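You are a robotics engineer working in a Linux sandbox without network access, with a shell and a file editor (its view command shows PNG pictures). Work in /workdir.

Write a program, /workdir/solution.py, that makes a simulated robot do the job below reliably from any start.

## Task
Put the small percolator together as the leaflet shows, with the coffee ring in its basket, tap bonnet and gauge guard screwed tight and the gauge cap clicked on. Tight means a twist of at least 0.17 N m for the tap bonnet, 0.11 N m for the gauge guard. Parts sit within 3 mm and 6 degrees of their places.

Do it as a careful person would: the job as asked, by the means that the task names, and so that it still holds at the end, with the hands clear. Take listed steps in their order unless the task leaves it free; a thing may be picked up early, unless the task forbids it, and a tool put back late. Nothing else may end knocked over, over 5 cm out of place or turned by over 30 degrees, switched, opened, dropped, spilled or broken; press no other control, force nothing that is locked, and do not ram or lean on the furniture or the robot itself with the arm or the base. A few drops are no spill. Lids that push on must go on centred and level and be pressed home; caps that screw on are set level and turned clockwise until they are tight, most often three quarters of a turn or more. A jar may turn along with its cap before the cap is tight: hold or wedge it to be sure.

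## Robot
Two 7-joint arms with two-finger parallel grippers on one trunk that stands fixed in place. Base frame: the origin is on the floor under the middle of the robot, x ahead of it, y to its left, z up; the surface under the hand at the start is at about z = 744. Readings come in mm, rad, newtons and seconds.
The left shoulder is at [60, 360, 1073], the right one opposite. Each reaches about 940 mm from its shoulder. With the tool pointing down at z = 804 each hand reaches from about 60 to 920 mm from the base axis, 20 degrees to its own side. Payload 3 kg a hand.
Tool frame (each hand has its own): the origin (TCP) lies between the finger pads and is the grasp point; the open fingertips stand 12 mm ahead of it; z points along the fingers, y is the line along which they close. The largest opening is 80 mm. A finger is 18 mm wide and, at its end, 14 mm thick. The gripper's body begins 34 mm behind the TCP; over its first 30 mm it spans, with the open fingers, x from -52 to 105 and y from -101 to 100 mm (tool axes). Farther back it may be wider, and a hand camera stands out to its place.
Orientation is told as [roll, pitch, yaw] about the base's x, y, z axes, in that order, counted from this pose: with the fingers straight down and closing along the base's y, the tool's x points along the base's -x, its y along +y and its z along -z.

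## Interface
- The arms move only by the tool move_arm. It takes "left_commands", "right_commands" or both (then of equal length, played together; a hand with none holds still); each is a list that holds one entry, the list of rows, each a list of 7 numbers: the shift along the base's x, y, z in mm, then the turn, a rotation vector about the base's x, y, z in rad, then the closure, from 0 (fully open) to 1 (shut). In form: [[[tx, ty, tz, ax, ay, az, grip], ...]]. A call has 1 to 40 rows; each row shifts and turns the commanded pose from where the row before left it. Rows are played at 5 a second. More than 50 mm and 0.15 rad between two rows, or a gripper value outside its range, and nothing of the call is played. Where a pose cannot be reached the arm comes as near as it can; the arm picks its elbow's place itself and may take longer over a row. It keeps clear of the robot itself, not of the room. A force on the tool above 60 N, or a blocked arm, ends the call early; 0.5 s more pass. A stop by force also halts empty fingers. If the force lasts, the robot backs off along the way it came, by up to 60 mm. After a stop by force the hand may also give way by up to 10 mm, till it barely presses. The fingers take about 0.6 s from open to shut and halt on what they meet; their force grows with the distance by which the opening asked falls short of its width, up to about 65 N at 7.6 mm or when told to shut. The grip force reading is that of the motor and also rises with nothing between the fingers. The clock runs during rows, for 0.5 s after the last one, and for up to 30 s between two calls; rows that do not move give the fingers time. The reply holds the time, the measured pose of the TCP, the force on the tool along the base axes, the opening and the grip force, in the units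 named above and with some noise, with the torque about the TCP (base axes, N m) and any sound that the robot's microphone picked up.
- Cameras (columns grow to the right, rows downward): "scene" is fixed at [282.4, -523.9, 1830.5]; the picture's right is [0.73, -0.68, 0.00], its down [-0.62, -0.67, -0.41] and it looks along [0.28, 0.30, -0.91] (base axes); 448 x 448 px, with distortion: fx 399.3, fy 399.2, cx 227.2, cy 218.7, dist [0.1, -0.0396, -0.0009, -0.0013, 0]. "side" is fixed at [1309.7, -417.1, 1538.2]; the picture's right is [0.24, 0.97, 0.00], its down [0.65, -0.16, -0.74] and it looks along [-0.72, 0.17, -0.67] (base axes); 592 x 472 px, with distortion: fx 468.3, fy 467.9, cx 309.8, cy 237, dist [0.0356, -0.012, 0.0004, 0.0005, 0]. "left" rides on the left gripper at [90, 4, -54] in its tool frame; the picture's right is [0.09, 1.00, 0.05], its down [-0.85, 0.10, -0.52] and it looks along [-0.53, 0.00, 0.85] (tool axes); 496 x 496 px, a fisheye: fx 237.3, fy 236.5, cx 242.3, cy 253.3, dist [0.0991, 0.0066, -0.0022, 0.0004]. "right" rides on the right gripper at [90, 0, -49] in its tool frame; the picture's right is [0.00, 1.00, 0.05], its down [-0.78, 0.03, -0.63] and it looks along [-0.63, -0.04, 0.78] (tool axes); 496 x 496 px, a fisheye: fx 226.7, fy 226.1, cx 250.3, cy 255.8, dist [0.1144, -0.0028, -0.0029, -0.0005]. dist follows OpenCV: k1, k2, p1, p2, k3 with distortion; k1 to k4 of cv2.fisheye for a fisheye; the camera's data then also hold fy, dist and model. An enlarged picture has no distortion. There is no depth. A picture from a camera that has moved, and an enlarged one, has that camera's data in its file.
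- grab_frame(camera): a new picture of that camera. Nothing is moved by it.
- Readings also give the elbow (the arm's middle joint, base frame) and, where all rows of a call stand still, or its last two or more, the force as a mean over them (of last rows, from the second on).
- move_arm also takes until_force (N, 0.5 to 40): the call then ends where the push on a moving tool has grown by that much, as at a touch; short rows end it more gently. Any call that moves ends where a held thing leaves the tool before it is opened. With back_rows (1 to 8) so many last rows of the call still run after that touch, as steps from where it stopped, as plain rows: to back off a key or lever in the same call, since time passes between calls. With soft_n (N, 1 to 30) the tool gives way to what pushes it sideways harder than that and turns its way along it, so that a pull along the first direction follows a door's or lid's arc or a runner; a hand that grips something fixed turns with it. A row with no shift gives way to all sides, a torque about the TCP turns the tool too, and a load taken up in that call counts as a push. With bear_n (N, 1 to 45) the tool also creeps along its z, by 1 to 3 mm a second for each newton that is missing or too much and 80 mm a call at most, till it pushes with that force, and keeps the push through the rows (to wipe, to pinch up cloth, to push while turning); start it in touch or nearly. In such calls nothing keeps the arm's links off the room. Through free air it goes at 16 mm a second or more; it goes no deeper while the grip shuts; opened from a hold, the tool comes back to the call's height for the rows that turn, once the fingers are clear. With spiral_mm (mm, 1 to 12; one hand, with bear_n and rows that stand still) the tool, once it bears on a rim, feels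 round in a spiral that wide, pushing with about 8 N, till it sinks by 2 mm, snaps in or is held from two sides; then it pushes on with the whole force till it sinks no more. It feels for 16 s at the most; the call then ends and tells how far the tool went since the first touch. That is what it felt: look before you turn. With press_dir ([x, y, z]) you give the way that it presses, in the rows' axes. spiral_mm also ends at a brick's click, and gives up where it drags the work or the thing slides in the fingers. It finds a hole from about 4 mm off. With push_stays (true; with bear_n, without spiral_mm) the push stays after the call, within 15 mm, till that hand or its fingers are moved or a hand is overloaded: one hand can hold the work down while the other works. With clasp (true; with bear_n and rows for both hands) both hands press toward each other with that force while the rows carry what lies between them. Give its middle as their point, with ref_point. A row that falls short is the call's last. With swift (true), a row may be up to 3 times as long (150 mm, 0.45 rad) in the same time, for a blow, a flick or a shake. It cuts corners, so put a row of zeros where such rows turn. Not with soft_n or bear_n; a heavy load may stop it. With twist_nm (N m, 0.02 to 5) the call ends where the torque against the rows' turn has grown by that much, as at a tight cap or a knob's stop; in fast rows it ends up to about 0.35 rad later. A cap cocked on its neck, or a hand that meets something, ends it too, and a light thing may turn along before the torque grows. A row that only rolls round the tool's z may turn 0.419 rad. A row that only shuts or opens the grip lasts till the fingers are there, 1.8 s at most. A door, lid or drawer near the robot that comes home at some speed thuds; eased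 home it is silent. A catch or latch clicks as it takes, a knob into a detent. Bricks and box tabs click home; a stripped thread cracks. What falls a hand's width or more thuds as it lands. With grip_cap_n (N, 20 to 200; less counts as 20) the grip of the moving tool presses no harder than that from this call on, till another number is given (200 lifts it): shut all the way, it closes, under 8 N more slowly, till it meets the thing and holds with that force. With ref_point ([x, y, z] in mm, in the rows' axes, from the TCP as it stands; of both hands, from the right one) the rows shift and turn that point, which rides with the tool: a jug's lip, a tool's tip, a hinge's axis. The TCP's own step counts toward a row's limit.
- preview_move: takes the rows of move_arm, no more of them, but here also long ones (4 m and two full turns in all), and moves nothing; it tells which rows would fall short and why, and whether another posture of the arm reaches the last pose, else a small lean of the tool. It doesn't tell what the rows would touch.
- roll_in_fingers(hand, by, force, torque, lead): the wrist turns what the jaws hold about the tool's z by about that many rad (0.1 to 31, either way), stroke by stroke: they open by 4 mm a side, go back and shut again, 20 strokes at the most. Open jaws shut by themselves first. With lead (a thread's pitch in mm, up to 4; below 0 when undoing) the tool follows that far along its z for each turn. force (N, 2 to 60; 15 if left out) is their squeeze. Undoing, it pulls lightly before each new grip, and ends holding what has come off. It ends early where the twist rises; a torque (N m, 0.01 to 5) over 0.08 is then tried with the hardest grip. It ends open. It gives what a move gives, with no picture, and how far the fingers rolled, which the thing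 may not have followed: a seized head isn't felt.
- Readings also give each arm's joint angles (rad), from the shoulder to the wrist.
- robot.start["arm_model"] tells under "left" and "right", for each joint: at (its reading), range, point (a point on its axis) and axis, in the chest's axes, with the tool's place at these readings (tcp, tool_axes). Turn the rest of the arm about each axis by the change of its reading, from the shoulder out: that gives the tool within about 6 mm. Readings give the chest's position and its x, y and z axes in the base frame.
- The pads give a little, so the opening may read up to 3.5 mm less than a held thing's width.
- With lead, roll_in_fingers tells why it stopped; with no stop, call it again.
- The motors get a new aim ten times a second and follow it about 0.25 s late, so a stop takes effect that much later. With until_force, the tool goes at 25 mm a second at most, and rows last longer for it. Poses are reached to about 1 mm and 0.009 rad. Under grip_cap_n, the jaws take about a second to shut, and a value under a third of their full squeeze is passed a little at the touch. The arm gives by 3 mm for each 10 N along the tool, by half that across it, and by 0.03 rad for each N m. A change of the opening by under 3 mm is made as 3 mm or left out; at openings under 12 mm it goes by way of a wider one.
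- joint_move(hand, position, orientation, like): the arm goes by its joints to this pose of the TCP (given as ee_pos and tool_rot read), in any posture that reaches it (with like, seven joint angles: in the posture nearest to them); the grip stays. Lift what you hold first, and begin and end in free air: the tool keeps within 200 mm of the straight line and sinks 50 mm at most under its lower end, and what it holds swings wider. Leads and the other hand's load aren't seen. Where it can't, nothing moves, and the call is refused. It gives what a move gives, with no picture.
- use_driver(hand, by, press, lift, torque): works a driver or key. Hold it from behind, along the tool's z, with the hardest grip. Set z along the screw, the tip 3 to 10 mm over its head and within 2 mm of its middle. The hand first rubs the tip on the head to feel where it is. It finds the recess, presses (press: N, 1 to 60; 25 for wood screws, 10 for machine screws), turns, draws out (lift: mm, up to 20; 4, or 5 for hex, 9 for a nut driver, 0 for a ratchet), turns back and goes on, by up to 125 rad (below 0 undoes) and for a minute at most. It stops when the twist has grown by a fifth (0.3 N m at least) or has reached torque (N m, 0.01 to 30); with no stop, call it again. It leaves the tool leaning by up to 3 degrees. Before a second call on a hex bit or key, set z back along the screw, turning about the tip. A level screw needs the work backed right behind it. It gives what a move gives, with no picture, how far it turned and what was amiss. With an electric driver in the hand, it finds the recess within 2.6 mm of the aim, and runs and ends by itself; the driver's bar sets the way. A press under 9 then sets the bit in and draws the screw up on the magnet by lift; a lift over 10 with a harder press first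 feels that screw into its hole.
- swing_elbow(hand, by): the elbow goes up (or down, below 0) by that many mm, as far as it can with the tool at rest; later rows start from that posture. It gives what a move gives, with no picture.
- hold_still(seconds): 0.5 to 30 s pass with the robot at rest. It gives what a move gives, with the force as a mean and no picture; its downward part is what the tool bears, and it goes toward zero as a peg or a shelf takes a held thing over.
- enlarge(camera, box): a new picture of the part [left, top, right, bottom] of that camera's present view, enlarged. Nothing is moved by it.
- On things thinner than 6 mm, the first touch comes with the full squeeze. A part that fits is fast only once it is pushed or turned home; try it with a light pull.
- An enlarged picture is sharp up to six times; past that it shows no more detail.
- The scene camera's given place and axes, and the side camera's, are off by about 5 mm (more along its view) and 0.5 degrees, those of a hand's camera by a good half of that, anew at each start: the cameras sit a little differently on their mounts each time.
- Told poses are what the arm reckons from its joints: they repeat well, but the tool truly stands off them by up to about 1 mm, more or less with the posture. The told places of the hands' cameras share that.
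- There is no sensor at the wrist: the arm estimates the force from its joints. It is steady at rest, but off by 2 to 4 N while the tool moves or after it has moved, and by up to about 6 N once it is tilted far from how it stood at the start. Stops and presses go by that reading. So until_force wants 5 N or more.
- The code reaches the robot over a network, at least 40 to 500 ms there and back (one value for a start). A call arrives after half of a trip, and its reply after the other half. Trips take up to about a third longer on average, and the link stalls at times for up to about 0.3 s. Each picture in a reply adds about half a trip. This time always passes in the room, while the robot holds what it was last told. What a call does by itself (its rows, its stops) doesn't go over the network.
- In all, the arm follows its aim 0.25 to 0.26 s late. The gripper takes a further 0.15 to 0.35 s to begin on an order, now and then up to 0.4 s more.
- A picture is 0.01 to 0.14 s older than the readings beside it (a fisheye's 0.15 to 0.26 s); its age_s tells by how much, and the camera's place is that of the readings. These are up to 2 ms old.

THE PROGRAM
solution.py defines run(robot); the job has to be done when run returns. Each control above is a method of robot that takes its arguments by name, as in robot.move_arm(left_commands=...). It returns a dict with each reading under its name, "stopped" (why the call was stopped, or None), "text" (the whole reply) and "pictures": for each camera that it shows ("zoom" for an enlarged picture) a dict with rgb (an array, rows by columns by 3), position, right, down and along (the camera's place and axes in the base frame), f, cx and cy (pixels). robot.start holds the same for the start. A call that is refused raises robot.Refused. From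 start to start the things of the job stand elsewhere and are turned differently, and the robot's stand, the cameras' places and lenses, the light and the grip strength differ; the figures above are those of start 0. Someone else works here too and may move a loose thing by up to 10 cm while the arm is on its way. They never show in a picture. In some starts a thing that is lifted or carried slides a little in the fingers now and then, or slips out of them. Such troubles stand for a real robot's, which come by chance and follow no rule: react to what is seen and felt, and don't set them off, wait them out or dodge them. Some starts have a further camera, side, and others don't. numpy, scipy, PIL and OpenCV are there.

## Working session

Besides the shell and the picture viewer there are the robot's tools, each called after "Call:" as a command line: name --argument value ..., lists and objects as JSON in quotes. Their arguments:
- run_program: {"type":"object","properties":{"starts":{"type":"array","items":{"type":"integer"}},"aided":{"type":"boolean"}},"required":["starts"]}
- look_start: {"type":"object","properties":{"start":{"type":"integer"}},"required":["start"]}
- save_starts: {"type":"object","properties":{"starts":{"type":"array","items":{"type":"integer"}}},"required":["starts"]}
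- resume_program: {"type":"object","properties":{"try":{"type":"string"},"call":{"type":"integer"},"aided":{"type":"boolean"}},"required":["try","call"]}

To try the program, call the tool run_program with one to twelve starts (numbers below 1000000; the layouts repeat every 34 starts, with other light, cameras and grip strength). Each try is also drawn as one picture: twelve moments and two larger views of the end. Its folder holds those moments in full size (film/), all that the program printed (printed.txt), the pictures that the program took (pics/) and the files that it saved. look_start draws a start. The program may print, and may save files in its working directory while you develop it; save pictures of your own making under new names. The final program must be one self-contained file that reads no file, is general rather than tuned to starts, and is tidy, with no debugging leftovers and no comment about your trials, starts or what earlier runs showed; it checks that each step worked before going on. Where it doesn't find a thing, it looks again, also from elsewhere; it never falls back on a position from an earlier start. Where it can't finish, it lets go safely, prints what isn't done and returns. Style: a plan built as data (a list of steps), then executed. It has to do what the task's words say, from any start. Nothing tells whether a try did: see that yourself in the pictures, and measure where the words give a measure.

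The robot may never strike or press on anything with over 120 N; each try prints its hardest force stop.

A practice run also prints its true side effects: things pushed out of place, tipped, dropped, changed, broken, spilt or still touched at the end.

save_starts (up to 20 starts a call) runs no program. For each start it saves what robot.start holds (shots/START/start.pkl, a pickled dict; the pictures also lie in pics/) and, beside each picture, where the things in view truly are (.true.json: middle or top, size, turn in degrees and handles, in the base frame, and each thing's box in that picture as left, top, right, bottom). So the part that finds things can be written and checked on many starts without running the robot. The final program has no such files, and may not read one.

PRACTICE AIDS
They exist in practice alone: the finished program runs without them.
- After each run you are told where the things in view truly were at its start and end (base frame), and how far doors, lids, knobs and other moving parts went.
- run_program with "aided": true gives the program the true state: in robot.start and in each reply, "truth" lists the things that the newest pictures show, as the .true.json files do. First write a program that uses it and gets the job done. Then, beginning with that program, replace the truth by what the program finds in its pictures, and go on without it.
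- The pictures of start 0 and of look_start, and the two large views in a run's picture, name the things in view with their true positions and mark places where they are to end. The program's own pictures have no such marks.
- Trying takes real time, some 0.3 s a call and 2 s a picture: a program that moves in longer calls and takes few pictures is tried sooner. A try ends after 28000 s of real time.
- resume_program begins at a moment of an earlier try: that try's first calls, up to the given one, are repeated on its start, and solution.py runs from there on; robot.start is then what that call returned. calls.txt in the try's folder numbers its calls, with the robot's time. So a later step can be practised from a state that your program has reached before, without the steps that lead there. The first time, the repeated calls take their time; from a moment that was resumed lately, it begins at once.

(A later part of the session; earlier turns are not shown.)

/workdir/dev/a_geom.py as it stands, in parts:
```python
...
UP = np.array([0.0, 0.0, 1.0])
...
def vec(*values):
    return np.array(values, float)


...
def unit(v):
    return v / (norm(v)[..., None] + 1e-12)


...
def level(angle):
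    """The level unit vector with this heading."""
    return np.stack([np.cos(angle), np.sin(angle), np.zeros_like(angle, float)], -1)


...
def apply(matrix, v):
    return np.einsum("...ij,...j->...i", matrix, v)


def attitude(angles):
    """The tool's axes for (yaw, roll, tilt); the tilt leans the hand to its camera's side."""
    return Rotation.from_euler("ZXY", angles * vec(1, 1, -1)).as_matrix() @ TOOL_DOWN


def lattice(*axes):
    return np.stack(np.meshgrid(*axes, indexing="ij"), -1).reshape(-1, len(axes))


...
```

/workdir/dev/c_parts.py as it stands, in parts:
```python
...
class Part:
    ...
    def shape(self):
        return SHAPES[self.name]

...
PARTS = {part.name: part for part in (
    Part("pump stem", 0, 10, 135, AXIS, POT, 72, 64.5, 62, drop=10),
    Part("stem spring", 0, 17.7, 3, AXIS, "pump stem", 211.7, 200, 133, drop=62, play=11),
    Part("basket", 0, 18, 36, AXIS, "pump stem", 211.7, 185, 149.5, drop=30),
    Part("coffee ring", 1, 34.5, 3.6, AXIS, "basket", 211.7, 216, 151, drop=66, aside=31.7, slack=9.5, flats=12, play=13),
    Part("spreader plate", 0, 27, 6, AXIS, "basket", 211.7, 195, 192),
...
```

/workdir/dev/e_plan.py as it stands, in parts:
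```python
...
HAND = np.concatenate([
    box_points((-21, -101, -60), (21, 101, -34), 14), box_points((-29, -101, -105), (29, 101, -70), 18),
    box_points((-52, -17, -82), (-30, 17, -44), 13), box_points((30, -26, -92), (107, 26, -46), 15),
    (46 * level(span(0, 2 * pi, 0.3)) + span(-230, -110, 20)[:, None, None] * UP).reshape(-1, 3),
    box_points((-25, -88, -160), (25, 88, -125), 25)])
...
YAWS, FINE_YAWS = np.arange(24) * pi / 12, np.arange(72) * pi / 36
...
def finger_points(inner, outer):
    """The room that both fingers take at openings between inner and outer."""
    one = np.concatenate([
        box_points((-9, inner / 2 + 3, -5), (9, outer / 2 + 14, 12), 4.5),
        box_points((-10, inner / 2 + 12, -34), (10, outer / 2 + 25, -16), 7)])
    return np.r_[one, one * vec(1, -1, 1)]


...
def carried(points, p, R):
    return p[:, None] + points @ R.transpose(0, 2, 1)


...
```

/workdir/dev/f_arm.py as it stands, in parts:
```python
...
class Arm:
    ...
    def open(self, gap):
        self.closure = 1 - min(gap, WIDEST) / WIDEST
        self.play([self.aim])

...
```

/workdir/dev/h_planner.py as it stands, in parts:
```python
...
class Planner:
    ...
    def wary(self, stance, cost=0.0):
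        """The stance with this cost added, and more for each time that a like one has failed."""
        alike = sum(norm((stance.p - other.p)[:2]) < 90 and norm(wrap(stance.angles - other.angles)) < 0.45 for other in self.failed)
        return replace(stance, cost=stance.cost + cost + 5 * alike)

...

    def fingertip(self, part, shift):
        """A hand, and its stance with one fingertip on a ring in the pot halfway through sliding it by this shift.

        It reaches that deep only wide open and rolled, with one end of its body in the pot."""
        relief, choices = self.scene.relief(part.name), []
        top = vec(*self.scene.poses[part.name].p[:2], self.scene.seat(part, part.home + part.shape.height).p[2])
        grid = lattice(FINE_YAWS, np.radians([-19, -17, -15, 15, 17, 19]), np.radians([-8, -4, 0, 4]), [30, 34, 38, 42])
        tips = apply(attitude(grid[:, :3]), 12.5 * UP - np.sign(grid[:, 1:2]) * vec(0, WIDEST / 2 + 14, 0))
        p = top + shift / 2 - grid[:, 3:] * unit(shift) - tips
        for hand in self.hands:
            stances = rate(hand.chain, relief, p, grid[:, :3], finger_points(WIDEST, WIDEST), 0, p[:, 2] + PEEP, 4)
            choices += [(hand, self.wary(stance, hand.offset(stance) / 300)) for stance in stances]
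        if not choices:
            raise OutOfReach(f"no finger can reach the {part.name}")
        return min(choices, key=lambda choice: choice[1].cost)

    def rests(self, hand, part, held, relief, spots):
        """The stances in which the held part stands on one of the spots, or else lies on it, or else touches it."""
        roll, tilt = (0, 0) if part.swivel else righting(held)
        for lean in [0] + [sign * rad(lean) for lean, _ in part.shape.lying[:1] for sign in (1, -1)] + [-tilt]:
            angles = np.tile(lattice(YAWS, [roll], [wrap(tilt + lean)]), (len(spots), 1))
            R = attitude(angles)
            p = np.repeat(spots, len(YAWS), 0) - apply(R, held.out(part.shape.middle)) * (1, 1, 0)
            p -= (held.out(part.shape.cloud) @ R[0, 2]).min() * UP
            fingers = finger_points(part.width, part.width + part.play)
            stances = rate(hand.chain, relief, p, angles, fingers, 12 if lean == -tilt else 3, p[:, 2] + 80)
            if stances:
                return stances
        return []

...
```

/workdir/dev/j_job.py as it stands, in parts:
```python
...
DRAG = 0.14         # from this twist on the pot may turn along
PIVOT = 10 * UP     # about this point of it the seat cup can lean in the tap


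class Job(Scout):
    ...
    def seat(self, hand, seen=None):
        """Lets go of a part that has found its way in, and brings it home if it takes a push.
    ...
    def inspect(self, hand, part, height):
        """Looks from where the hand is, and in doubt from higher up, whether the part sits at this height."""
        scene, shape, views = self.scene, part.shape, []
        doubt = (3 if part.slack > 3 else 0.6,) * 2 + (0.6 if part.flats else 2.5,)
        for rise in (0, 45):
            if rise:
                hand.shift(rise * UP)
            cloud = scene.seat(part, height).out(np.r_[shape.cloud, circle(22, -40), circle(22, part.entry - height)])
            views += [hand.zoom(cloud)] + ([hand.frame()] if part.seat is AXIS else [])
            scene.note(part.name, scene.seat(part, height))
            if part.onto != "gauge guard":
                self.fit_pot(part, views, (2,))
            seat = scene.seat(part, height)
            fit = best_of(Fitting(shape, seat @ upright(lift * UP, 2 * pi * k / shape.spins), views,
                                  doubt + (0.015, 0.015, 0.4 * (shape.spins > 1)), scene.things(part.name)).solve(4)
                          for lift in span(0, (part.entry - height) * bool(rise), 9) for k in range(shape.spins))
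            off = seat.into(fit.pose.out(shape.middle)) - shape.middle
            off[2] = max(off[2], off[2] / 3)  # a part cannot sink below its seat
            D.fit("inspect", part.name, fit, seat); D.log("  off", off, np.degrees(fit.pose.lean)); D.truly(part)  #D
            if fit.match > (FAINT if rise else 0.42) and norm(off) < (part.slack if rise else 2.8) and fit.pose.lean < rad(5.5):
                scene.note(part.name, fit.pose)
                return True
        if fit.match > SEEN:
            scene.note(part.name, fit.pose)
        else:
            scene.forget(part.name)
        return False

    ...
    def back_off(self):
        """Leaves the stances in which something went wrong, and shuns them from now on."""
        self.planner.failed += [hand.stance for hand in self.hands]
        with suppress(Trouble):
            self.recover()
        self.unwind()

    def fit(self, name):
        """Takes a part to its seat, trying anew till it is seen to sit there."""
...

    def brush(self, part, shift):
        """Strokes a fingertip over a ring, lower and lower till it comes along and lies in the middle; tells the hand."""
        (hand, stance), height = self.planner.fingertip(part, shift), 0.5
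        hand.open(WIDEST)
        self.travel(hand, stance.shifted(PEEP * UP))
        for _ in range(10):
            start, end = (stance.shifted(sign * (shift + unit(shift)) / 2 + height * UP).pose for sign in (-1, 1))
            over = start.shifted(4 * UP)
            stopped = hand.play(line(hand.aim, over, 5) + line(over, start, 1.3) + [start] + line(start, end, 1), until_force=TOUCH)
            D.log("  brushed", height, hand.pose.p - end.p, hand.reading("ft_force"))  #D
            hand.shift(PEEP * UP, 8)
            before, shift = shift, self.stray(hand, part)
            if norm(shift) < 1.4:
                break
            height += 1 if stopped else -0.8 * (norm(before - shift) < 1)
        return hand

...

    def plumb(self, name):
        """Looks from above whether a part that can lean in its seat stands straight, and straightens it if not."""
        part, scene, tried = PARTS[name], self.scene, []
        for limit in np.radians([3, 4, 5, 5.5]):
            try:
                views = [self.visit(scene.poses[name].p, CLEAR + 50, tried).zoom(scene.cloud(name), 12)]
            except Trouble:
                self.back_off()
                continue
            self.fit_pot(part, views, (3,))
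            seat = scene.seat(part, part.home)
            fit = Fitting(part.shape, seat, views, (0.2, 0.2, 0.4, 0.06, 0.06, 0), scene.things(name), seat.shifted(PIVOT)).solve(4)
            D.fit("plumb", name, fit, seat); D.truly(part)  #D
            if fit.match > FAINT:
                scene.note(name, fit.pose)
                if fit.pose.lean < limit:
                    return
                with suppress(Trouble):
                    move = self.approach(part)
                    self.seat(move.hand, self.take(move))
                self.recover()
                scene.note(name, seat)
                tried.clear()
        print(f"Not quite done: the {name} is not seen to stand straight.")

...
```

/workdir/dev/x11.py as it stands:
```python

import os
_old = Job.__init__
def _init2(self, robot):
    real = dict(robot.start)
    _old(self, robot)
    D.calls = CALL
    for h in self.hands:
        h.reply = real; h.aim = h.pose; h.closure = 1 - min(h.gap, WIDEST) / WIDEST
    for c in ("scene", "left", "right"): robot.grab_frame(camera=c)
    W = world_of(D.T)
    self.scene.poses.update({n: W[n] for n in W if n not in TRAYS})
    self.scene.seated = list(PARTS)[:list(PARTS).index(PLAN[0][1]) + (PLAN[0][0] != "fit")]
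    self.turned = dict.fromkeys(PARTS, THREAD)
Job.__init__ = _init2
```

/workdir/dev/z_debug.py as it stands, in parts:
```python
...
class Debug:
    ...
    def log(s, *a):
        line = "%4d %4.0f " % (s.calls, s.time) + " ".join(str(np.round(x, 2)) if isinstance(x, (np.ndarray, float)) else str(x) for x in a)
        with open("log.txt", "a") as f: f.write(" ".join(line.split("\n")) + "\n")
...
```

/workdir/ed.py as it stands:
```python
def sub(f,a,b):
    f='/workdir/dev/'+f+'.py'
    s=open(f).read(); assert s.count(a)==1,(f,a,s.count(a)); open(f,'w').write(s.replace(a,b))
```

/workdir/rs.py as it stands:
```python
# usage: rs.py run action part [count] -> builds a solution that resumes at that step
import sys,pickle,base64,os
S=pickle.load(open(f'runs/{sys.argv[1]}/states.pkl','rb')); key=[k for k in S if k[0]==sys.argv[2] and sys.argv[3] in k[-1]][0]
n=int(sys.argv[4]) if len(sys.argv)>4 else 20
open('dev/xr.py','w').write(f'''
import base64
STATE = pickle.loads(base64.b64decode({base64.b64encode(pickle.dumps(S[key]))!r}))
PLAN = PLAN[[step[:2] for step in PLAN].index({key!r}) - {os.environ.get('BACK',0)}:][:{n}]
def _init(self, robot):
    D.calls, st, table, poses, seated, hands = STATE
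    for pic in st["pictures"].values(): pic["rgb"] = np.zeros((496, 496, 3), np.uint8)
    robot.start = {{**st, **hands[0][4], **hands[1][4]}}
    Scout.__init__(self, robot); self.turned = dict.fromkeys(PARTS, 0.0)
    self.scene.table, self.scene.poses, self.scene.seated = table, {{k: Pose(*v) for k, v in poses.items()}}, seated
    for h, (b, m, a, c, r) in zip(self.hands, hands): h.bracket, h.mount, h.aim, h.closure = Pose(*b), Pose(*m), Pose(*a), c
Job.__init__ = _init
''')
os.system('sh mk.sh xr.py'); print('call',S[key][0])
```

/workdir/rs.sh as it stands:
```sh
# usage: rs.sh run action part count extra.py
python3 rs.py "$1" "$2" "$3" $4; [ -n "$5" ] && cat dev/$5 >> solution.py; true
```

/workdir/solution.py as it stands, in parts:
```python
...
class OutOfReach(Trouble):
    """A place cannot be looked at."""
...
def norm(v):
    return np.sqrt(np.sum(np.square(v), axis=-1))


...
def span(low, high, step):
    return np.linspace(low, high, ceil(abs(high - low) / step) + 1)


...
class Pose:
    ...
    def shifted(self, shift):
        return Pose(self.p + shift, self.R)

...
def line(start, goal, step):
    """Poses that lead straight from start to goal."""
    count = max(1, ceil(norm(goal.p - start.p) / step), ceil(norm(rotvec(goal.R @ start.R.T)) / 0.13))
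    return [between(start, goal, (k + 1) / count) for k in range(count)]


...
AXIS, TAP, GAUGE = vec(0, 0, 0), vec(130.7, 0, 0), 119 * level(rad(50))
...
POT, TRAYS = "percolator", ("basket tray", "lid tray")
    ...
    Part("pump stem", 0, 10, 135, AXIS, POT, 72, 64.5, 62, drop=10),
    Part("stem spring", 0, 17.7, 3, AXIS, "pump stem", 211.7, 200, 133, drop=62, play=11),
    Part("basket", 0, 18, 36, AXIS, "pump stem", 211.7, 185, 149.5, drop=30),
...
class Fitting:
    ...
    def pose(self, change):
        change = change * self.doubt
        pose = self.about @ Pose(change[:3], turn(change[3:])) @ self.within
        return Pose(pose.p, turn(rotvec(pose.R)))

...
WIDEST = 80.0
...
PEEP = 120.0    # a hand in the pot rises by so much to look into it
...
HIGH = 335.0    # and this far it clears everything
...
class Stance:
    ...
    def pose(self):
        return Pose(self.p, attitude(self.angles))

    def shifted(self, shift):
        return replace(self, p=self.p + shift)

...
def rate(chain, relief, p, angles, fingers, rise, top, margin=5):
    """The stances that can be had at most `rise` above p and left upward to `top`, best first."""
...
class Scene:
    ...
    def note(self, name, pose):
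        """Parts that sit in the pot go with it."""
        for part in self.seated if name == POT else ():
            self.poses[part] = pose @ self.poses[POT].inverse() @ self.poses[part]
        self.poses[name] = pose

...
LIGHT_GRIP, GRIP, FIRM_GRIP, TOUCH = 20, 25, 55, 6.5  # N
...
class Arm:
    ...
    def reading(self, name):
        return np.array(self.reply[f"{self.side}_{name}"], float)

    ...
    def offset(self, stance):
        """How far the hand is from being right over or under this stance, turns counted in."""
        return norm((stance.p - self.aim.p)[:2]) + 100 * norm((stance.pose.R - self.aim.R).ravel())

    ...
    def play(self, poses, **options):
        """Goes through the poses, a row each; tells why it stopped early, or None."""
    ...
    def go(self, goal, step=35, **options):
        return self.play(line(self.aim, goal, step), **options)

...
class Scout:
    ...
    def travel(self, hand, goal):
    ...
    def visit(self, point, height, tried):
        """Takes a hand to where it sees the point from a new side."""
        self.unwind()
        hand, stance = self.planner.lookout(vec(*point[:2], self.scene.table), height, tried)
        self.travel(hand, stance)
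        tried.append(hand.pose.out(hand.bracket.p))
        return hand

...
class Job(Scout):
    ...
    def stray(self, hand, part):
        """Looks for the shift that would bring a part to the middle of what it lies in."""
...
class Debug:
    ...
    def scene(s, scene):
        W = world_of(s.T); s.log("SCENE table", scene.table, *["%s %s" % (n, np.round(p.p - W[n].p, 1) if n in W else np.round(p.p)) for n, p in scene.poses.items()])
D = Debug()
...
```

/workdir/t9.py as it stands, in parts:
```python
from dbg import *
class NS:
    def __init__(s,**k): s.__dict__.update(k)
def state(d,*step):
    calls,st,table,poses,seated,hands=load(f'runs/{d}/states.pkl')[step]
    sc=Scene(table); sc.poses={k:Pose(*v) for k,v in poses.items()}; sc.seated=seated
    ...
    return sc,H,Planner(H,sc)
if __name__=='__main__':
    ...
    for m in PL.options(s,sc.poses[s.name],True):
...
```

```bash
cd /workdir && cat > t64.py <<'E'
import glob,re,numpy as np,sys
first=[]
for f in sorted(glob.glob(sys.argv[1]+'/log.txt')):
    t=open(f).read()
    if 'STEP slide' not in t: continue
    s=t.split('STEP slide')[1].split('STEP')[0]; o=[]
    num=lambda l:[float(x) for x in re.findall(r'-?\d+\.\d*',l)]
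    for l in s.split('\n'):
        if 'STRAY' in l: v=num(l.split('STRAY')[1]); o.append('%.1f'%np.hypot(*v[:2])+('@%d'%np.degrees(np.arctan2(v[1],v[0])) if not o else ''))
        if 'travel' in l: o.append(l.split('travel')[1].split()[0][0]+str([int(x) for x in num(l)[-3:]]).replace(' ',''))
        if 'stopped' in l: o.append('!')
        if 'brushed' in l: o.append('h'+l.split('brushed')[1].split()[0])
    if o: first.append(float(o[0].split('@')[0]))
    if len(o)>1: print(f[5:-8],*o)
print(len(first),np.sort(first))
E
python3 t64.py "runs/*"; grep -n "ring\|basket\"" dev/c_things.py; sed -n 1,40p dev/c_things.py
```

```text
064_start145 6.9@101 r[-95,15,0] h3.5 6.9 h2.8 7.0 h2.1 7.0 h1.4 7.1 h0.7 7.1 h-0.0 3.0 h-0.0 2.9 h-0.7 0.4 0.4
065_start154 2.6@-14 r[135,15,0] h3.5 3.0 h2.8 3.0 h2.1 3.0 h1.4 3.0 h0.7 2.9 h-0.0 2.9 h-0.7 1.0 0.6
065_start155 2.7@46 r[80,15,0] h3.5 1.4 1.9
074_start156 2.4@40 r[70,15,0] h3.5 1.7 h3.5 2.5 h3.5 2.8 h2.8 2.8 h2.1 2.7 h1.4 2.7 h0.7 2.8 h-0.0 2.5 h-0.7 3.1 r[75,0,0] 3.1 r[40,-15,0] h3.5 6.2 h3.5 6.6 h2.8 7.2 h2.1 7.5 h1.4 7.6 h0.7 7.9 h-0.0 7.4 h-0.7 7.4 h-1.4 3.5 r[45,0,0] 3.2 r[10,-15,0] h3.5 0.4 3.4 r[10,-15,0] h3.5 0.6
074_start2027 3.0@1 r[35,15,0] h3.5 1.0 2.3 r[25,15,0] h3.5 1.3 2.3
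075_start156 2.4@40 r[70,15,0] h0.5 2.4 h-0.3 0.7 0.6
082_start3009 7.2@32 r[180,15,0] h0.5 7.3 ! h-0.3 7.3 h0.7 6.2 h0.7 6.2 ! h-0.1 5.2 h0.9 5.3 ! h0.1 3.6 h1.1 2.9 h0.3 2.9 h-0.5 2.9 2.9
25 [0.4 0.4 0.5 0.6 0.6 0.7 0.8 0.8 0.9 0.9 1.  1.  1.4 1.4 1.5 1.8 1.8 2.1
 2.4 2.4 2.6 2.7 3.  6.9 7.2]
11:def spring(radius, height, wire, colour):
61:    "stem spring": spring(7.93, 15.8, 0.9, "grey"),
62:    "basket": Shape(
64:    "coffee ring": Shape(
75:    "tap spring": spring(6.62, 13.8, 0.8, "gold"),
def pipe(toward, height, radius, length):
    """A pipe that leaves the pot's wall."""
    axes = turn(heading(toward) * UP) @ turn(vec(0, pi / 2, 0))
    return Lathe([(0, 0), (radius, 0), (radius, length), (0, length)], Pose(84 * unit(toward) + height * UP, axes))


def circle(radius, height):
    return spun(vec(radius, height), np.arange(8) * pi / 4)


def spring(radius, height, wire, colour):
    coil = Coil(radius, height, wire)
    return Shape(coil, spots=[(colour, coil.core[48::3])], lying=FLAT, spins=6)


def holder(x, y, inner, top):
    return Blank([(inner, TRAY_FLOOR), (inner + 3.2, TRAY_FLOOR), (inner + 3.2, top), (inner, top)], Pose(vec(x, y, 0)))


def tray(*holders):
    pieces = [Block((-135, -135, 0), (135, 135, TRAY_FLOOR - 0.1))]
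    for side in np.arange(4) * pi / 2:
        pieces += [Rim([((139, -122, 9.3), (139, 122, 9.3))], 5, upright(AXIS, side)),
                   Fence([((x, -140, 12), (x, 140, 12)) for x in (136.5, 138, 139.5)], 2, upright(AXIS, side)),
                   Block((135.5, -127, 0), (137.9, 127, 9.2), upright(AXIS, side)),
                   Block((184, -12, 0), (190, 12, 9.2), upright(AXIS, side + pi / 4))]
    square = circle(1, 0) @ turn(pi / 8 * UP) / cos(pi / 8)
    return Shape(*pieces, *holders, spots=[("blue", 126 * square + TRAY_FLOOR * UP), ("warm", 156 * square)],
                 yaws=span(-0.78, 0.78, 0.07), rough=0.6)


def leaflet():
    sheet = Pose(vec(0, 0, 1.5), turn(vec(0, rad(29), 0)))
    margins = [("grey", sheet.out(lattice([-1], [y], span(20, 280, 40)))) for y in (-190, 190)]
    return Shape(Block((-1, -210, 0), (1, 210, 297), sheet, "yz"), Block((4, -205, 10), (12, 205, 303), sheet),
                 spots=margins + [("warm", lattice([-25], span(-190, 190, 50), [0]))],
                 yaws=span(-0.8, 0.8, 0.06), rough=1.5)


TRAY_FLOOR, RIM = 4.0, 225.0
```

```bash
cd /workdir && sed -n 40,72p dev/c_things.py; cat > t65.py <<'E'
import glob,re,numpy as np,sys
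num=lambda l:[float(x) for x in re.findall(r'-?\d+\.\d*',l)]
for f in sorted(glob.glob('runs/0[4-9]*/log.txt')):
    t=open(f).read()
    if 'STEP fit coffee' not in t: continue
    s=t.split('STEP fit coffee')[1].split('STEP')[0]; L=s.split('\n')
    try:
        fa=[l for l in L if 'FACING' in l][-1].split('FACING')[1]
        k=[i for i,l in enumerate(L) if 'lowered' in l][-1]
        tr=num([l for l in L[:k] if 'travel' in l][-1])
        T=[l for l in L[k:] if 'TRUE' in l]; a,b=num(T[0]),num(T[1])
        yaw=np.radians(b[-1]-90-tr[3]); R=np.array([[np.cos(yaw),-np.sin(yaw)],[np.sin(yaw),np.cos(yaw)]])
        print(f[5:-8],'face',fa.split()[0],'gap',num([l for l in L if 'shut gap' in l][-1])[0],'ang',tr[3:],'h',a[2],T[0].split('tilt')[1].split()[0],'from',(R@a[:2]).round(1),'d',(R@(np.array(b[:2])-a[:2])).round(1),'%.1f'%np.hypot(b[0]-a[0],b[1]-a[1]))
    except Exception as e: pass
E
python3 t65.py | awk '{print $NF, $0}' | sort -n | cut -d' ' -f2- | awk 'NR%4==0 || $NF>2.0' | tr -d ',' 
```

```text
TRAY_FLOOR, RIM = 4.0, 225.0
AXIS, TAP, GAUGE = vec(0, 0, 0), vec(130.7, 0, 0), 119 * level(rad(50))
STANDING, FLAT = [(0, 0)], [(90, 0)]
POT, TRAYS = "percolator", ("basket tray", "lid tray")
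BODY = [(0, 5), (86.2, 5), (86.2, 55.6), (85.2, 55.7), (85.2, 223), (83, 223.2), (83, 58), (26, 58), (26, 72),
        (22.7, 72), (19.7, 65.5), (19.7, 61), (0, 61)]
FITTINGS = [
    Block((-25, 86, 188), (25, 112, 195), sharp="xy"), Block((-25, -112, 188), (25, -86, 195), sharp="xy"),
    Lathe([(0, 45.5), (5.7, 45.5), (7.4, 67.5), (12.8, 67.5), (12.8, 73.5), (0, 73.5)], Pose(TAP)),
    Lathe([(9.4, 73.5), (12.8, 73.5), (12.8, 97.4), (10.7, 97.4), (9.4, 96.1)], Pose(TAP)),
    Lathe([(0, 62.8), (11.8, 62.8), (11.8, 81), (7.45, 81), (7.45, 88.3), (0, 88.3)], Pose(GAUGE)),
    pipe(TAP, 78, 6.9, 37), pipe(GAUGE, 69.5, 5.3, 28)]
POT_BODY, POT_FITTINGS = Shape(Lathe(BODY), rough=0.6), Shape(Blank(BODY), *FITTINGS)
SHAPES = {
    POT: Shape(Lathe(BODY), *FITTINGS, rough=0.3),
    "basket tray": tray(holder(90, -85, 20.4, 10.3), holder(-50, 100, 10.2, 10)),
    "lid tray": tray(holder(99.5, 99.5, 12.1, 24), holder(29.5, 99.5, 7.6, 24)),
    "leaflet": leaflet(),
    "pump stem": Shape(
        Lathe([(0, 0), (19.4, 0), (19.4, 1.3), (5, 7), (5, 68.6), (9, 68.6), (9, 71), (5, 71), (5, 148.3),
               (3.6, 149.7), (0, 149.7)]), spots=[("grey", along(20 * UP, 140 * UP, 15))], lying=[(96, 0)]),
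    "stem spring": spring(7.93, 15.8, 0.9, "grey"),
    "basket": Shape(
        Lathe([(5.4, 0), (66, 0), (66, 41.7), (63.2, 41.7), (63.2, 1.5), (9, 1.5), (9, 47.9), (5.4, 47.9)]), rough=0.3),
    "coffee ring": Shape(
        Lathe([(20, 2), (26, 0), (41, 0), (47, 2.5), (52.4, 8.5), (47.5, 15.3), (41, 18.3), (26, 18.3),
               (20.2, 16.2), (17, 13), (15.3, 9)]), rough=0.4),
    "spreader plate": Shape(
        Lathe([(9.8, 0), (68.2, 0), (68.2, 1.3), (13.5, 1.3), (13.5, 15.3), (9.8, 15.3)]), rough=0.3),
    "lid": Shape(
        Lathe([(0, 0), (81, 0), (81, 7.5), (87.8, 7.5), (87.8, 10.1), (8.5, 25), (8.5, 32.2), (16.3, 32.2),
               (16.3, 44), (14, 46.5), (0, 46.5)]), rough=0.3),
    "seat cup": Shape(
040_start32 face -0.29 gap 34.4 ang [90.0 0.0 -23.0] h 210.0 1 from [-0.5  1.4] d [0. 0.] 0.0
042_start53 face -1.79 gap 34.3 ang [45.0 0.0 -23.0] h 210.0 1 from [-1.   1.3] d [0. 0.] 0.0
048_start106 face -2.73 gap 33.8 ang [-75.0 0.0 -30.0] h 210.0 1 from [0.4 0.8] d [0. 0.] 0.0
048_start127 face -2.14 gap 34.4 ang [120.0 0.0 -23.0] h 208.0 1 from [-0.1  1.4] d [0. 0.] 0.0
057_start135 face -1.91 gap 34.6 ang [60.0 0.0 -23.0] h 209.0 1 from [-0.7  0.2] d [0. 0.] 0.0
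065_start153 face -1.92 gap 34.6 ang [75.0 0.0 -23.0] h 209.0 1 from [-0.9  1.2] d [0. 0.] 0.0
077_start167 face -2.39 gap 34.0 ang [-60.0 0.0 -30.0] h 211.0 1 from [0.8 0.9] d [0. 0.] 0.0
042_start40 face -1.13 gap 34.3 ang [15.0 -1.0 -12.0] h 208.0 1 from [-0.8  0.3] d [0.3 1. ] 1.0
047_start103 face 0.62 gap 34.6 ang [60.0 0.0 -23.0] h 210.0 1 from [-2.  0.] d [0.9 0.5] 1.0
054_start117 face -2.19 gap 34.6 ang [165.0 0.0 -23.0] h 210.0 1 from [0.7 0.1] d [-1.  -0.3] 1.0
059_start146 face -1.52 gap 34.2 ang [60.0 0.0 -23.0] h 208.0 1 from [0.2 2.6] d [-0.9 -0.5] 1.0
074_start158 face -0.29 gap 34.2 ang [150.0 0.0 -23.0] h 208.0 1 from [-0.1  0.7] d [0.9 0.5] 1.0
048_start110 face 0.25 gap 34.2 ang [45.0 -0.0 -23.0] h 208.0 1 from [-2.3  1.2] d [-0.   1.4] 1.4
054_start119 face -2.13 gap 34.6 ang [120.0 -0.0 -25.0] h 208.0 1 from [-1.6  0.2] d [1.4 0.4] 1.4
059_start142 face -1.35 gap 34.8 ang [0.0 0.0 -16.0] h 211.0 1 from [-1.  -0.4] d [-1.  1.] 1.4
065_start155 face -1.79 gap 34.2 ang [120.0 0.0 -23.0] h 208.0 1 from [1.  1.3] d [-0.4  1.4] 1.4
042_start52 face 1.27 gap 34.5 ang [-60.0 0.0 -23.0] h 211.0 1 from [-1.6  0.8] d [ 1.7 -1. ] 2.0
040_start22 face -0.19 gap 33.8 ang [30.0 0.0 22.0] h 209.0 1 from [-0.1  0.4] d [-2.2  0.1] 2.2
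047_start102 face -2.27 gap 34.6 ang [60.0 0.0 -23.0] h 208.0 1 from [0.6 0.4] d [-0.1  2.2] 2.2
057_start129 face -1.07 gap 34.3 ang [60.0 0.0 -23.0] h 208.0 1 from [-0.3  0.4] d [-0.1  2.2] 2.2
059_start140 face 0.23 gap 34.3 ang [135.0 0.0 -1.0] h 209.0 1 from [-0.8  0.9] d [ 0.7 -2.1] 2.2
057_start134 face -2.09 gap 34.3 ang [120.0 0.0 -23.0] h 207.0 1 from [0.3 1.4] d [-0.7  2.7] 2.8
048_start107 face -1.13 gap 34.6 ang [90.0 -0.0 -22.0] h 209.0 0 from [-0.8  0.2] d [-0.  3.] 3.0
065_start154 face -1.73 gap 34.2 ang [75.0 -0.0 -23.0] h 207.0 1 from [0.4 1.3] d [0.2 3.2] 3.2
040_start18 face 0.71 gap 34.1 ang [30.0 -0.0 22.0] h 209.0 0 from [3.  1.5] d [1.1 4. ] 4.1
074_start2027 face -1.54 gap 34.4 ang [90.0 0.0 -24.0] h 208.0 1 from [-0.1  1.1] d [1. 4.] 4.1
054_start115 face 0.07 gap 34.6 ang [150.0 0.0 -15.0] h 211.0 0 from [1.1 0.5] d [-3.7  2.5] 4.5
040_start63 face 1.49 gap 34.0 ang [0.0 1.0 17.0] h 206.0 4 from [-3.6  2.2] d [-2.  5.] 5.4
059_start145 face -0.6 gap 34.2 ang [-120.0 0.0 -23.0] h 210.0 1 from [ 0.4 -0.1] d [4.7 3.9] 6.1
040_start19 face 3.11 gap 34.1 ang [30.0 -0.0 21.0] h 208.0 0 from [1.8 0.3] d [0.4 6.7] 6.7
```

```bash
cd /workdir && export OMP_NUM_THREADS=1 OPENBLAS_NUM_THREADS=1 && cat > t66.py <<'E'
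from t9 import *
sc,H,PL=state('080_start3009','slide','coffee ring'); part=PARTS['coffee ring']
relief=sc.relief(part.name); c=sc.seat(part,part.home+part.shape.height).p
for off in (7,3):
  shift=off*level(rad(32)); top=c-shift
  grid=lattice(FINE_YAWS,np.radians([-21,-19,-17,-15,-12,12,15,17,19,21]),np.radians([-16,-12,-8,-4,0,4,8,12,16]),[26,30,33,36,39,42,45])
  R=attitude(grid[:,:3]); tips=apply(R,12.5*UP-np.sign(grid[:,1:2])*vec(0,54,0))
  p=top+shift/2-grid[:,3:]*unit(shift)-tips+(9*np.abs(R[:,2,0]))[:,None]*UP*0.5
  lack=np.maximum(relief.lack(carried(HAND,p,R),4,3.5),relief.lack(carried(finger_points(80,80),p,R),2,1.2))
  slope=np.degrees(R[:,2,0]*(R[:,:,0]@unit(shift)))
  ok=lack<=0
  print(off,ok.sum())
  for r in np.unique(grid[:,3]):
    for s in (1,-1):
     for cam in (1,-1):
      k=np.flatnonzero(ok&(grid[:,3]==r)&(np.sign(grid[:,1])==s)&(np.sign(R[:,:,0]@shift)==cam))
      if len(k): j=k[slope[k].argmax()]; print('  r',r,'n',len(k),'best slope %.1f'%slope[j],np.degrees(grid[j,:3]).round(),'lack %.1f'%lack[j])
E
python3 t66.py; grep -n "def attitude" -A8 dev/a_geom.py
```

```text
7 1053
  r 26.0 n 19 best slope 6.9 [185.  17.  -8.] lack -1.3
  r 26.0 n 48 best slope 6.9 [60. 15.  8.] lack -0.6
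  r 26.0 n 36 best slope 6.9 [240. -15.  -8.] lack -0.6
  r 26.0 n 22 best slope 6.9 [  5. -17.   8.] lack -1.1
  r 30.0 n 18 best slope 6.9 [185.  17.  -8.] lack -1.6
  r 30.0 n 39 best slope 6.9 [60. 15.  8.] lack -0.6
  r 30.0 n 32 best slope 6.9 [240. -15.  -8.] lack -0.6
  r 30.0 n 21 best slope 6.9 [  5. -17.   8.] lack -1.1
  r 33.0 n 23 best slope 6.6 [180.  17.  -8.] lack -1.6
  r 33.0 n 49 best slope 6.9 [60. 15.  8.] lack -0.7
  r 33.0 n 34 best slope 6.9 [240. -15.  -8.] lack -0.7
  r 33.0 n 28 best slope 6.6 [  0. -17.   8.] lack -1.2
  r 36.0 n 19 best slope 3.2 [180.  19.  -4.] lack -1.0
  r 36.0 n 55 best slope 4.7 [85. 21.  8.] lack -0.4
  r 36.0 n 33 best slope 4.7 [265. -21.  -8.] lack -0.4
  r 36.0 n 28 best slope 3.2 [  0. -19.   4.] lack -1.0
  r 39.0 n 26 best slope 3.2 [180.  19.  -4.] lack -0.8
  r 39.0 n 70 best slope 4.7 [85. 21.  8.] lack -0.4
  r 39.0 n 29 best slope 4.7 [265. -21.  -8.] lack -0.4
  r 39.0 n 49 best slope 3.2 [  0. -19.   4.] lack -0.8
  r 42.0 n 25 best slope 3.2 [180.  19.  -4.] lack -0.8
  r 42.0 n 79 best slope 3.0 [70. 19.  4.] lack -0.6
  r 42.0 n 21 best slope 3.0 [250. -19.  -4.] lack -0.6
  r 42.0 n 66 best slope 3.2 [  0. -19.   4.] lack -0.8
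  r 45.0 n 18 best slope 2.6 [165.  19.  -4.] lack -0.8
  r 45.0 n 78 best slope 3.7 [95. 21.  8.] lack -0.4
  r 45.0 n 21 best slope 3.7 [275. -21.  -8.] lack -0.4
  r 45.0 n 67 best slope 2.6 [345. -19.   4.] lack -0.8
3 1055
  r 26.0 n 20 best slope 6.9 [185.  17.  -8.] lack -0.8
  r 26.0 n 49 best slope 7.1 [55. 15.  8.] lack -0.7
  r 26.0 n 41 best slope 7.7 [220. -12.  -8.] lack -0.1
  r 26.0 n 23 best slope 6.9 [  5. -17.   8.] lack -1.1
  r 30.0 n 21 best slope 6.9 [185.  17.  -8.] lack -1.3
  r 30.0 n 42 best slope 6.9 [60. 15.  8.] lack -0.6
  r 30.0 n 32 best slope 6.9 [240. -15.  -8.] lack -0.6
  r 30.0 n 23 best slope 6.9 [  5. -17.   8.] lack -1.1
  r 33.0 n 20 best slope 6.6 [155.  21. -12.] lack -0.4
  r 33.0 n 42 best slope 6.5 [65. 15.  8.] lack -0.6
  r 33.0 n 34 best slope 6.5 [245. -15.  -8.] lack -0.6
  r 33.0 n 21 best slope 6.6 [  0. -17.   8.] lack -1.1
  r 36.0 n 18 best slope 3.4 [185.  17.  -4.] lack -2.2
  r 36.0 n 55 best slope 4.7 [85. 21.  8.] lack -0.5
  r 36.0 n 37 best slope 4.7 [265. -21.  -8.] lack -0.5
  r 36.0 n 24 best slope 3.4 [  5. -17.   4.] lack -2.2
  r 39.0 n 21 best slope 3.2 [180.  19.  -4.] lack -1.0
  r 39.0 n 61 best slope 4.7 [85. 21.  8.] lack -0.4
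  r 39.0 n 30 best slope 4.7 [265. -21.  -8.] lack -0.4
  r 39.0 n 36 best slope 3.2 [  0. -19.   4.] lack -1.0
  r 42.0 n 24 best slope 3.2 [180.  19.  -4.] lack -0.8
  r 42.0 n 83 best slope 4.7 [85. 21.  8.] lack -0.4
  r 42.0 n 30 best slope 4.7 [265. -21.  -8.] lack -0.4
  r 42.0 n 54 best slope 3.2 [  0. -19.   4.] lack -0.8
  r 45.0 n 29 best slope 4.3 [155.  21.  -8.] lack -0.4
  r 45.0 n 85 best slope 4.2 [90. 21.  8.] lack -0.4
  r 45.0 n 24 best slope 4.2 [270. -21.  -8.] lack -0.4
  r 45.0 n 76 best slope 4.3 [335. -21.   8.] lack -0.4
81:def attitude(angles):
82-    """The tool's axes for (yaw, roll, tilt); the tilt leans the hand to its camera's side."""
83-    return Rotation.from_euler("ZXY", angles * vec(1, 1, -1)).as_matrix() @ TOOL_DOWN
84-
85-
86-def lattice(*axes):
87-    return np.stack(np.meshgrid(*axes, indexing="ij"), -1).reshape(-1, len(axes))
88-
89-
```

```bash
cd /workdir && cat > dev/x12.py <<'E'
CALL = 162
def tipstance(self, part, shift, r, want):
    PL = self.planner
    relief, choices = self.scene.relief(part.name), []
    top = vec(*self.scene.poses[part.name].p[:2], self.scene.seat(part, part.home + part.shape.height).p[2])
    grid = lattice(FINE_YAWS, np.radians([-21, -19, -17, -15, 15, 17, 19, 21]), np.radians([-8, -4, 0, 4, 8]), [r])
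    R = attitude(grid[:, :3])
    tips = apply(R, 12.5 * UP - np.sign(grid[:, 1:2]) * vec(0, WIDEST / 2 + 14, 0))
    p = top + shift / 2 - grid[:, 3:] * unit(shift) - tips
    hand = self.hands[1]
    st = rate(hand.chain, relief, p, grid[:, :3], finger_points(WIDEST, WIDEST), 0, p[:, 2] + PEEP, 4)
    slope = lambda s: np.degrees(s.pose.R[2, 0] * (s.pose.R[:, 0] @ unit(shift)))
    if not st: return None
    s = min(st, key=lambda s: abs(slope(s) - want) + 0.05 * s.cost + hand.offset(s) / 500)
    D.log("EXP r", r, "slope", slope(s), np.degrees(s.angles))
    return s
def slide(self, name):
    part, hand = PARTS[name], self.hands[1]
    now = self.stray(hand, part); way = unit(now)
    hand.open(WIDEST)
    for r, want in EXPS:
        if now @ way < -3: way = -way
        shift = 3 * way
        stance = tipstance(self, part, shift, r, want)
        if not stance: continue
        self.travel(hand, stance.shifted(PEEP * UP))
        for height in (0.5, -0.5, -1.5, -2.5):
            start, end = (stance.shifted(sign * shift / 2 + height * UP).pose for sign in (-1, 1))
            over = start.shifted(4 * UP)
            hand.play(line(hand.aim, over, 5) + line(over, start, 1.3) + [start] * 2, until_force=12)
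            a = hand.pose.p - start.p, hand.reading("ft_force")
            hand.play(line(start, end, 1) + [end] * 2, until_force=12)
            b = hand.pose.p - end.p, hand.reading("ft_force")
            hand.shift(PEEP * UP, 8)
            before, now = now, self.stray(hand, part)
            D.log("EXP   h", height, *a, *b, "moved %.1f" % ((before - now) @ way), "off %.1f" % (now @ way), D.T["coffee basket"]["centre"], D.T["coffee basket"]["yaw"])
            if (before - now) @ way > 1.8: break
Job.slide = slide
EXPS = [(33, 7), (39, 5), (45, 5), (33, 0), (45, 0), (26, 7), (42, 5)]
E
sh rs.sh 080_start3009 slide "ring" 1 x11.py; cat dev/x12.py >> solution.py
```

```text
2554 ../solution.py
call 148
```

Call:
resume_program --try "079_start3009" --call 162 --aided true

```text
start 3009: the program ran to its end; ended at 509 s after 108 calls; force stops 0; side effects: none; picture: runs/083_start3009/film.png
truly, at the start (base frame, mm): pump stem middle [738.0, 148.0, 820.0], turned 48.0 degrees; stem spring middle [667.0, 106.0, 753.0], turned 72.0 degrees; coffee basket middle [661.0, 231.0, 769.0], turned -77.0 degrees; coffee filter ring middle [632.0, -411.0, 754.0], turned 44.0 degrees; spreader plate middle [559.0, 126.0, 753.0], turned -115.0 degrees; percolator lid middle [764.0, -483.0, 768.0], turned 125.0 degrees; tap seat cup middle [551.0, 302.0, 764.0], turned -116.0 degrees; tap spring middle [519.0, 310.0, 752.0], turned 135.0 degrees; sight tube middle [717.0, -376.0, 808.0], turned 138.0 degrees; tap bonnet middle [553.0, 231.0, 761.0], turned -2.0 degrees; gauge guard middle [793.0, -332.0, 807.0], turned -152.0 degrees; gauge cap middle [598.0, -530.0, 757.0], turned -106.0 degrees; small percolator middle [713.0, -179.0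, 853.0], turned -95.0 degrees; basket tray middle [619.0, 186.0, 747.0], turned -88.0 degrees; lid tray middle [711.0, -465.0, 753.0], turned -85.0 degrees
truly, at the end (base frame, mm): pump stem middle [738.0, -181.0, 878.0], turned 50.0 degrees; coffee basket middle [738.0, -182.0, 914.0], turned -86.0 degrees; coffee filter ring middle [736.0, -179.0, 902.0], turned 58.0 degrees; spreader plate middle [559.0, 126.0, 753.0], turned -115.0 degrees; percolator lid middle [764.0, -483.0, 768.0], turned 125.0 degrees; tap seat cup middle [551.0, 302.0, 764.0], turned -116.0 degrees; tap spring middle [519.0, 310.0, 752.0], turned 135.0 degrees; sight tube middle [717.0, -376.0, 808.0], turned 138.0 degrees; tap bonnet middle [553.0, 231.0, 761.0], turned -2.0 degrees; gauge guard middle [793.0, -332.0, 807.0], turned -152.0 degrees; gauge cap middle [598.0, -530.0, 757.0], turned -106.0 degrees
```

```bash
cd /workdir; grep "EXP\|stopped" runs/083*/log.txt | tr -s ' ' | cut -c1-190
```

```text
 167 200 EXP r 33 slope 3.4 [185. 17. -4.]
 173 216 EXP h 0.5 [1.41 1. 1.09] [-0.8 1.5 1.7] [-0.6 -0.84 1.39] [-3. 1.1 4.5] moved -0.1 off 7.3 [740.0, -181.0, 914.0] -94.0
 177 228 EXP h -0.5 [ 0.21 -0.4 1.39] [-1.5 0.4 6.7] [-0.6 -1.54 1.79] [-3.3 0. 7.9] moved 0.1 off 7.2 [741.0, -181.0, 914.0] -93.0
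 181 240 EXP h -1.5 [ 0.91 -2. 0.99] [-1.2 0. 7. ] [-0.7 -3.74 1.19] [-3.6 -3.5 8.2] moved 0.6 off 6.6 [741.0, -181.0, 914.0] -93.0
 185 252 EXP h -2.5 [0.81 0.1 3.89] [-1.4 1.1 9.1] [-0.4 -1.44 3.89] [-4.4 -0.4 9.4] moved 0.2 off 6.4 [741.0, -181.0, 914.0] -92.0
 185 252 EXP r 39 slope 3.21 [180. 19. -4.]
 190 266 EXP h 0.5 [-0.58 0.7 0.13] [2. 0. 0.9] [-0.8 0.77 -0.17] [2.3 0. 1. ] moved 0.3 off 6.0 [741.0, -181.0, 914.0] -93.0
 194 278 EXP h -0.5 [-0.78 -0.8 0.33] [1.6 1.7 2.3] [-1.1 -0.83 0.43] [-1.2 0. 3.9] moved 2.4 off 3.6 [741.0, -181.0, 914.0] -93.0
 194 278 EXP r 45 slope 3.17 [180. 21. -4.]
 199 292 EXP h 0.5 [-1.16 0.66 -0.09] [-0.6 2.1 0.4] [-1.18 0.43 0.21] [-0.6 1.2 0.2] moved 0.1 off 3.5 [741.0, -181.0, 914.0] -93.0
 203 304 EXP h -0.5 [-0.76 0.16 -0.09] [0.5 0.4 3. ] [-1.08 -0.77 0.21] [-0.5 -1.5 4.3] moved 1.2 off 2.3 [741.0, -181.0, 914.0] -93.0
 207 317 EXP h -1.5 [-0.56 -0.84 0.81] [0.9 1.5 4.3] [-0.18 -1.47 -0.29] [0.4 2.2 3.6] moved 9.6 off -7.3 [740.0, -182.0, 914.0] -93.0
 207 317 EXP r 33 slope 0.0 [185. -15. 0.]
 213 333 EXP h 0.5 [ 0.51 -1.12 0.55] [-2.4 2.9 3. ] [ 0.93 1.01 -0.05] [0.6 6.1 4. ] moved 1.1 off 6.1 [740.0, -182.0, 914.0] -92.0
 217 345 EXP h -0.5 [0.61 0.38 0.15] [-1.6 1.8 2.3] [0.83 1.61 0.65] [3.3 5.9 4.2] moved 0.2 off 5.9 [739.0, -182.0, 914.0] -91.0
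 221 358 EXP h -1.5 [0.41 0.78 1.15] [1.6 2.6 5.7] [0.83 1.91 1.65] [3.4 3.2 7.6] moved 0.4 off 5.5 [739.0, -182.0, 914.0] -91.0
 225 370 EXP h -2.5 [ 0.31 -0.12 2.95] [0.5 4.8 5.6] [0.93 1.81 2.95] [2.9 7.8 5.6] moved -0.0 off 5.5 [738.0, -182.0, 914.0] -90.0
 225 370 EXP r 45 slope -0.0 [185. -17. 0.]
 230 384 EXP h 0.5 [ 1.11 -1.58 -0.04] [-1.2 1.8 1.3] [ 1.03 -0.24 0.06] [-1.5 1.3 1.3] moved 0.1 off 5.4 [738.0, -181.0, 914.0] -89.0
 234 396 EXP h -0.5 [0.31 0.02 0.16] [-1.7 0.3 1. ] [1.23 0.56 0.26] [-0.7 0.4 1. ] moved 0.2 off 5.2 [738.0, -181.0, 914.0] -88.0
 238 408 EXP h -1.5 [0.71 0.62 0.16] [-2.1 1. 3.9] [1.23 0.76 1.06] [-0.3 0.4 5. ] moved 0.4 off 4.8 [738.0, -181.0, 914.0] -86.0
 242 420 EXP h -2.5 [ 0.41 -0.58 1.76] [-0.8 1. 4.5] [ 1.23 -0.24 2.06] [0.6 1.6 4.7] moved 1.1 off 3.7 [738.0, -182.0, 914.0] -86.0
 242 420 EXP r 26 slope 7.01 [10. 19. -8.]
 248 440 EXP h 0.5 [-0.51 -1.25 1.52] [-1.6 1. -1. ] [-0.59 0.08 1.02] [-1.7 0.5 -0.8] moved 0.1 off 3.6 [738.0, -182.0, 914.0] -86.0
 252 453 EXP h -0.5 [-0.21 0.65 1.12] [-1.4 1.9 3.3] [0.11 0.38 1.32] [-0.1 2.7 3.5] moved 2.7 off 0.9 [738.0, -182.0, 914.0] -86.0
 252 453 EXP r 42 slope 3.37 [ 5. 19. -4.]
 257 466 EXP h 0.5 [ 0.51 -0.23 0.43] [-0.9 1.2 1.8] [ 1.02 -0.1 0.53] [0.2 1.5 0.2] moved 0.9 off -0.0 [738.0, -182.0, 914.0] -86.0
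 261 479 EXP h -0.5 [1.01 0.47 0.23] [0.3 1.9 4.3] [1.12 1. 1.43] [2.1 3.1 3.9] moved 0.1 off -0.1 [738.0, -182.0, 914.0] -86.0
 265 491 EXP h -1.5 [0.31 1.27 1.13] [1.5 3. 4.2] [1.72 1.5 1.73] [2.2 3.9 6.6] moved -0.0 off -0.1 [738.0, -182.0, 914.0] -86.0
 269 503 EXP h -2.5 [0.41 1.37 2.13] [-0.7 1.7 4.9] [1.12 1.8 3.03] [3.3 3.4 7.7] moved 0.1 off -0.1 [738.0, -182.0, 914.0] -86.0
```

```bash
cd /workdir && python3 - <<'E'
from ed import sub
import re
s=open('dev/j_job.py').read()
a=s.index('    def brush(self'); b=s.index('    def plumb(self')
s=s[:a]+'''    def brush(self, part, shift, radius, height):
        """Strokes a fingertip over a ring by this shift, at this radius and this height over its top; tells the hand."""
        hand, stance = self.planner.fingertip(part, shift, radius)
        if hand.gap < WIDEST - 1:
            hand.open(WIDEST)
        self.travel(hand, stance.shifted(PEEP * UP))
        start, end = (stance.shifted(sign * (shift / 2 + 0.7 * unit(shift)) + height * UP).pose for sign in (-1, 1))
        over = start.shifted(4 * UP)
        if not hand.play(line(hand.aim, over, 5) + line(over, start, 1.3), until_force=TOUCH):
            hand.go(end, 1, until_force=TOUCH)
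        D.log("  brushed", height, radius, hand.pose.p - end.p, hand.reading("ft_force"))  #D
        hand.shift(PEEP * UP, 8)
        return hand

    def slide(self, name):
        """Looks whether a ring has fallen into the middle, and slides it there if not, by another touch if it stays put."""
        part, place, tried = PARTS[name], self.scene.poses[name].p, []
        hand, shift, idle = min(self.hands, key=lambda hand: norm(hand.aim.p - place)), AXIS, 0
        for limit in span(1.7, 2.8, 0.025):
            try:
                before, shift = shift, self.stray(hand or self.visit(place, HIGH, tried), part)
                if norm(shift) < limit:
                    return
                idle += norm(shift - before) < 0.7
                hand = self.brush(part, shift, *TOUCHES[idle % len(TOUCHES)])
            except Trouble:
                hand = None
                self.back_off()
                if len(tried) > 4:
                    break
        print(f"Not quite done: the {name} is not seen to lie in the middle.")

'''+s[b:]
open('dev/j_job.py','w').write(s)
sub('j_job','''        scene.note(part.name, fit.pose)
        return (under.pose.p - fit.pose.p) * (1, 1, 0)
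''','''        scene.note(POT, scene.poses[POT].shifted((under.pose.p - scene.poses[onto.name].p) * (1, 1, 0)))
        scene.note(part.name, fit.pose)
        return (under.pose.p - fit.pose.p) * (1, 1, 0)
''')
sub('j_job','''can lean in the tap
''','''can lean in the tap
TOUCHES = lattice([39, 27, 44, 33], [0.5, -0.4, -1.2])  # at these radii and heights a fingertip may take the ring along
''')
s=open('dev/h_planner.py').read()
a=s.index('    def fingertip(self'); b=s.index('    def rests(self')
s=s[:a]+'''    def fingertip(self, part, shift, radius):
        """A hand, and its stance with one fingertip on a ring in the pot halfway through sliding it by this shift.

        It reaches that deep only wide open and rolled, with one end of its body in the pot. Its rear corner pushes best."""
        relief, choices, way = self.scene.relief(part.name), [], unit(shift)
        top = vec(*self.scene.poses[part.name].p[:2], self.scene.seat(part, part.home + part.shape.height).p[2])
        angles = lattice(FINE_YAWS, np.radians([-21, -19, -17, -15, 15, 17, 19, 21]), np.radians([-8, -4, 0, 4, 8]))
        tips = apply(attitude(angles), 12.5 * UP - np.sign(angles[:, 1:2]) * vec(0, WIDEST / 2 + 14, 0))
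        p = top + shift / 2 - radius * way - tips
        for hand in self.hands:
            stances = rate(hand.chain, relief, p, angles, finger_points(WIDEST, WIDEST), 0, p[:, 2] + PEEP, 4)
            choices += [(hand, self.wary(stance, hand.offset(stance) / 300 - 20 * stance.pose.R[2, 0] * stance.pose.R[:, 0] @ way))
                        for stance in stances]
        if not choices:
            raise OutOfReach(f"no finger can reach the {part.name}")
        return min(choices, key=lambda choice: choice[1].cost)

'''+s[b:]
open('dev/h_planner.py','w').write(s)
sub('c_parts','133, drop=62, play=11)','133, drop=62, slack=5.5, play=11)')
E
cat > dev/x13.py <<'E'
_stray, _slide = Job.stray, Job.slide
def slide(self, name):
    for goal in GOALS:
        Job.stray = lambda s, h, p: _stray(s, h, p) + vec(*goal, 0)
        D.log("GOAL", goal); _slide(self, name)
Job.slide = slide
GOALS = [(0, 0), (-3, 3), (1, 0), (-2, -3.5), (0, 1), (3.5, -2), (0, 0)]
E
cat > t67.py <<'E'
import glob,re,numpy as np,sys
num=lambda l:[float(x) for x in re.findall(r'-?\d+\.?\d*',l)]
for f in sorted(glob.glob(sys.argv[1]+'/log.txt')):
    g=[0,0]; t=open(f).read()
    if 'STEP slide' not in t: continue
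    print('\n'+f[5:-8],end=' ')
    for l in t.split('STEP slide')[1].split('STEP')[0].split('\n'):
        if 'GOAL' in l: g=num(l.split('GOAL')[1]); print('\n ',g,end=' ')
        if 'STRAY' in l: v=num(l.split('STRAY')[1]); print('%.1f'%np.hypot(v[0]+g[0],v[1]+g[1]),end=' '); last=v[3:]
        if 'stopped' in l: print('!',end='')
        if 'brushed' in l: print('(%s/%d)'%tuple(num(l.split('brushed')[1])[:2]),end=' ')
        if 'Traceback' in l: print(l[-400:])
    print(last)
E
sh rs.sh 080_start3009 slide "ring" 1 x11.py; echo "CALL = 162" >> solution.py; cat dev/x13.py >> solution.py
```

```text
2557 ../solution.py
call 148
```

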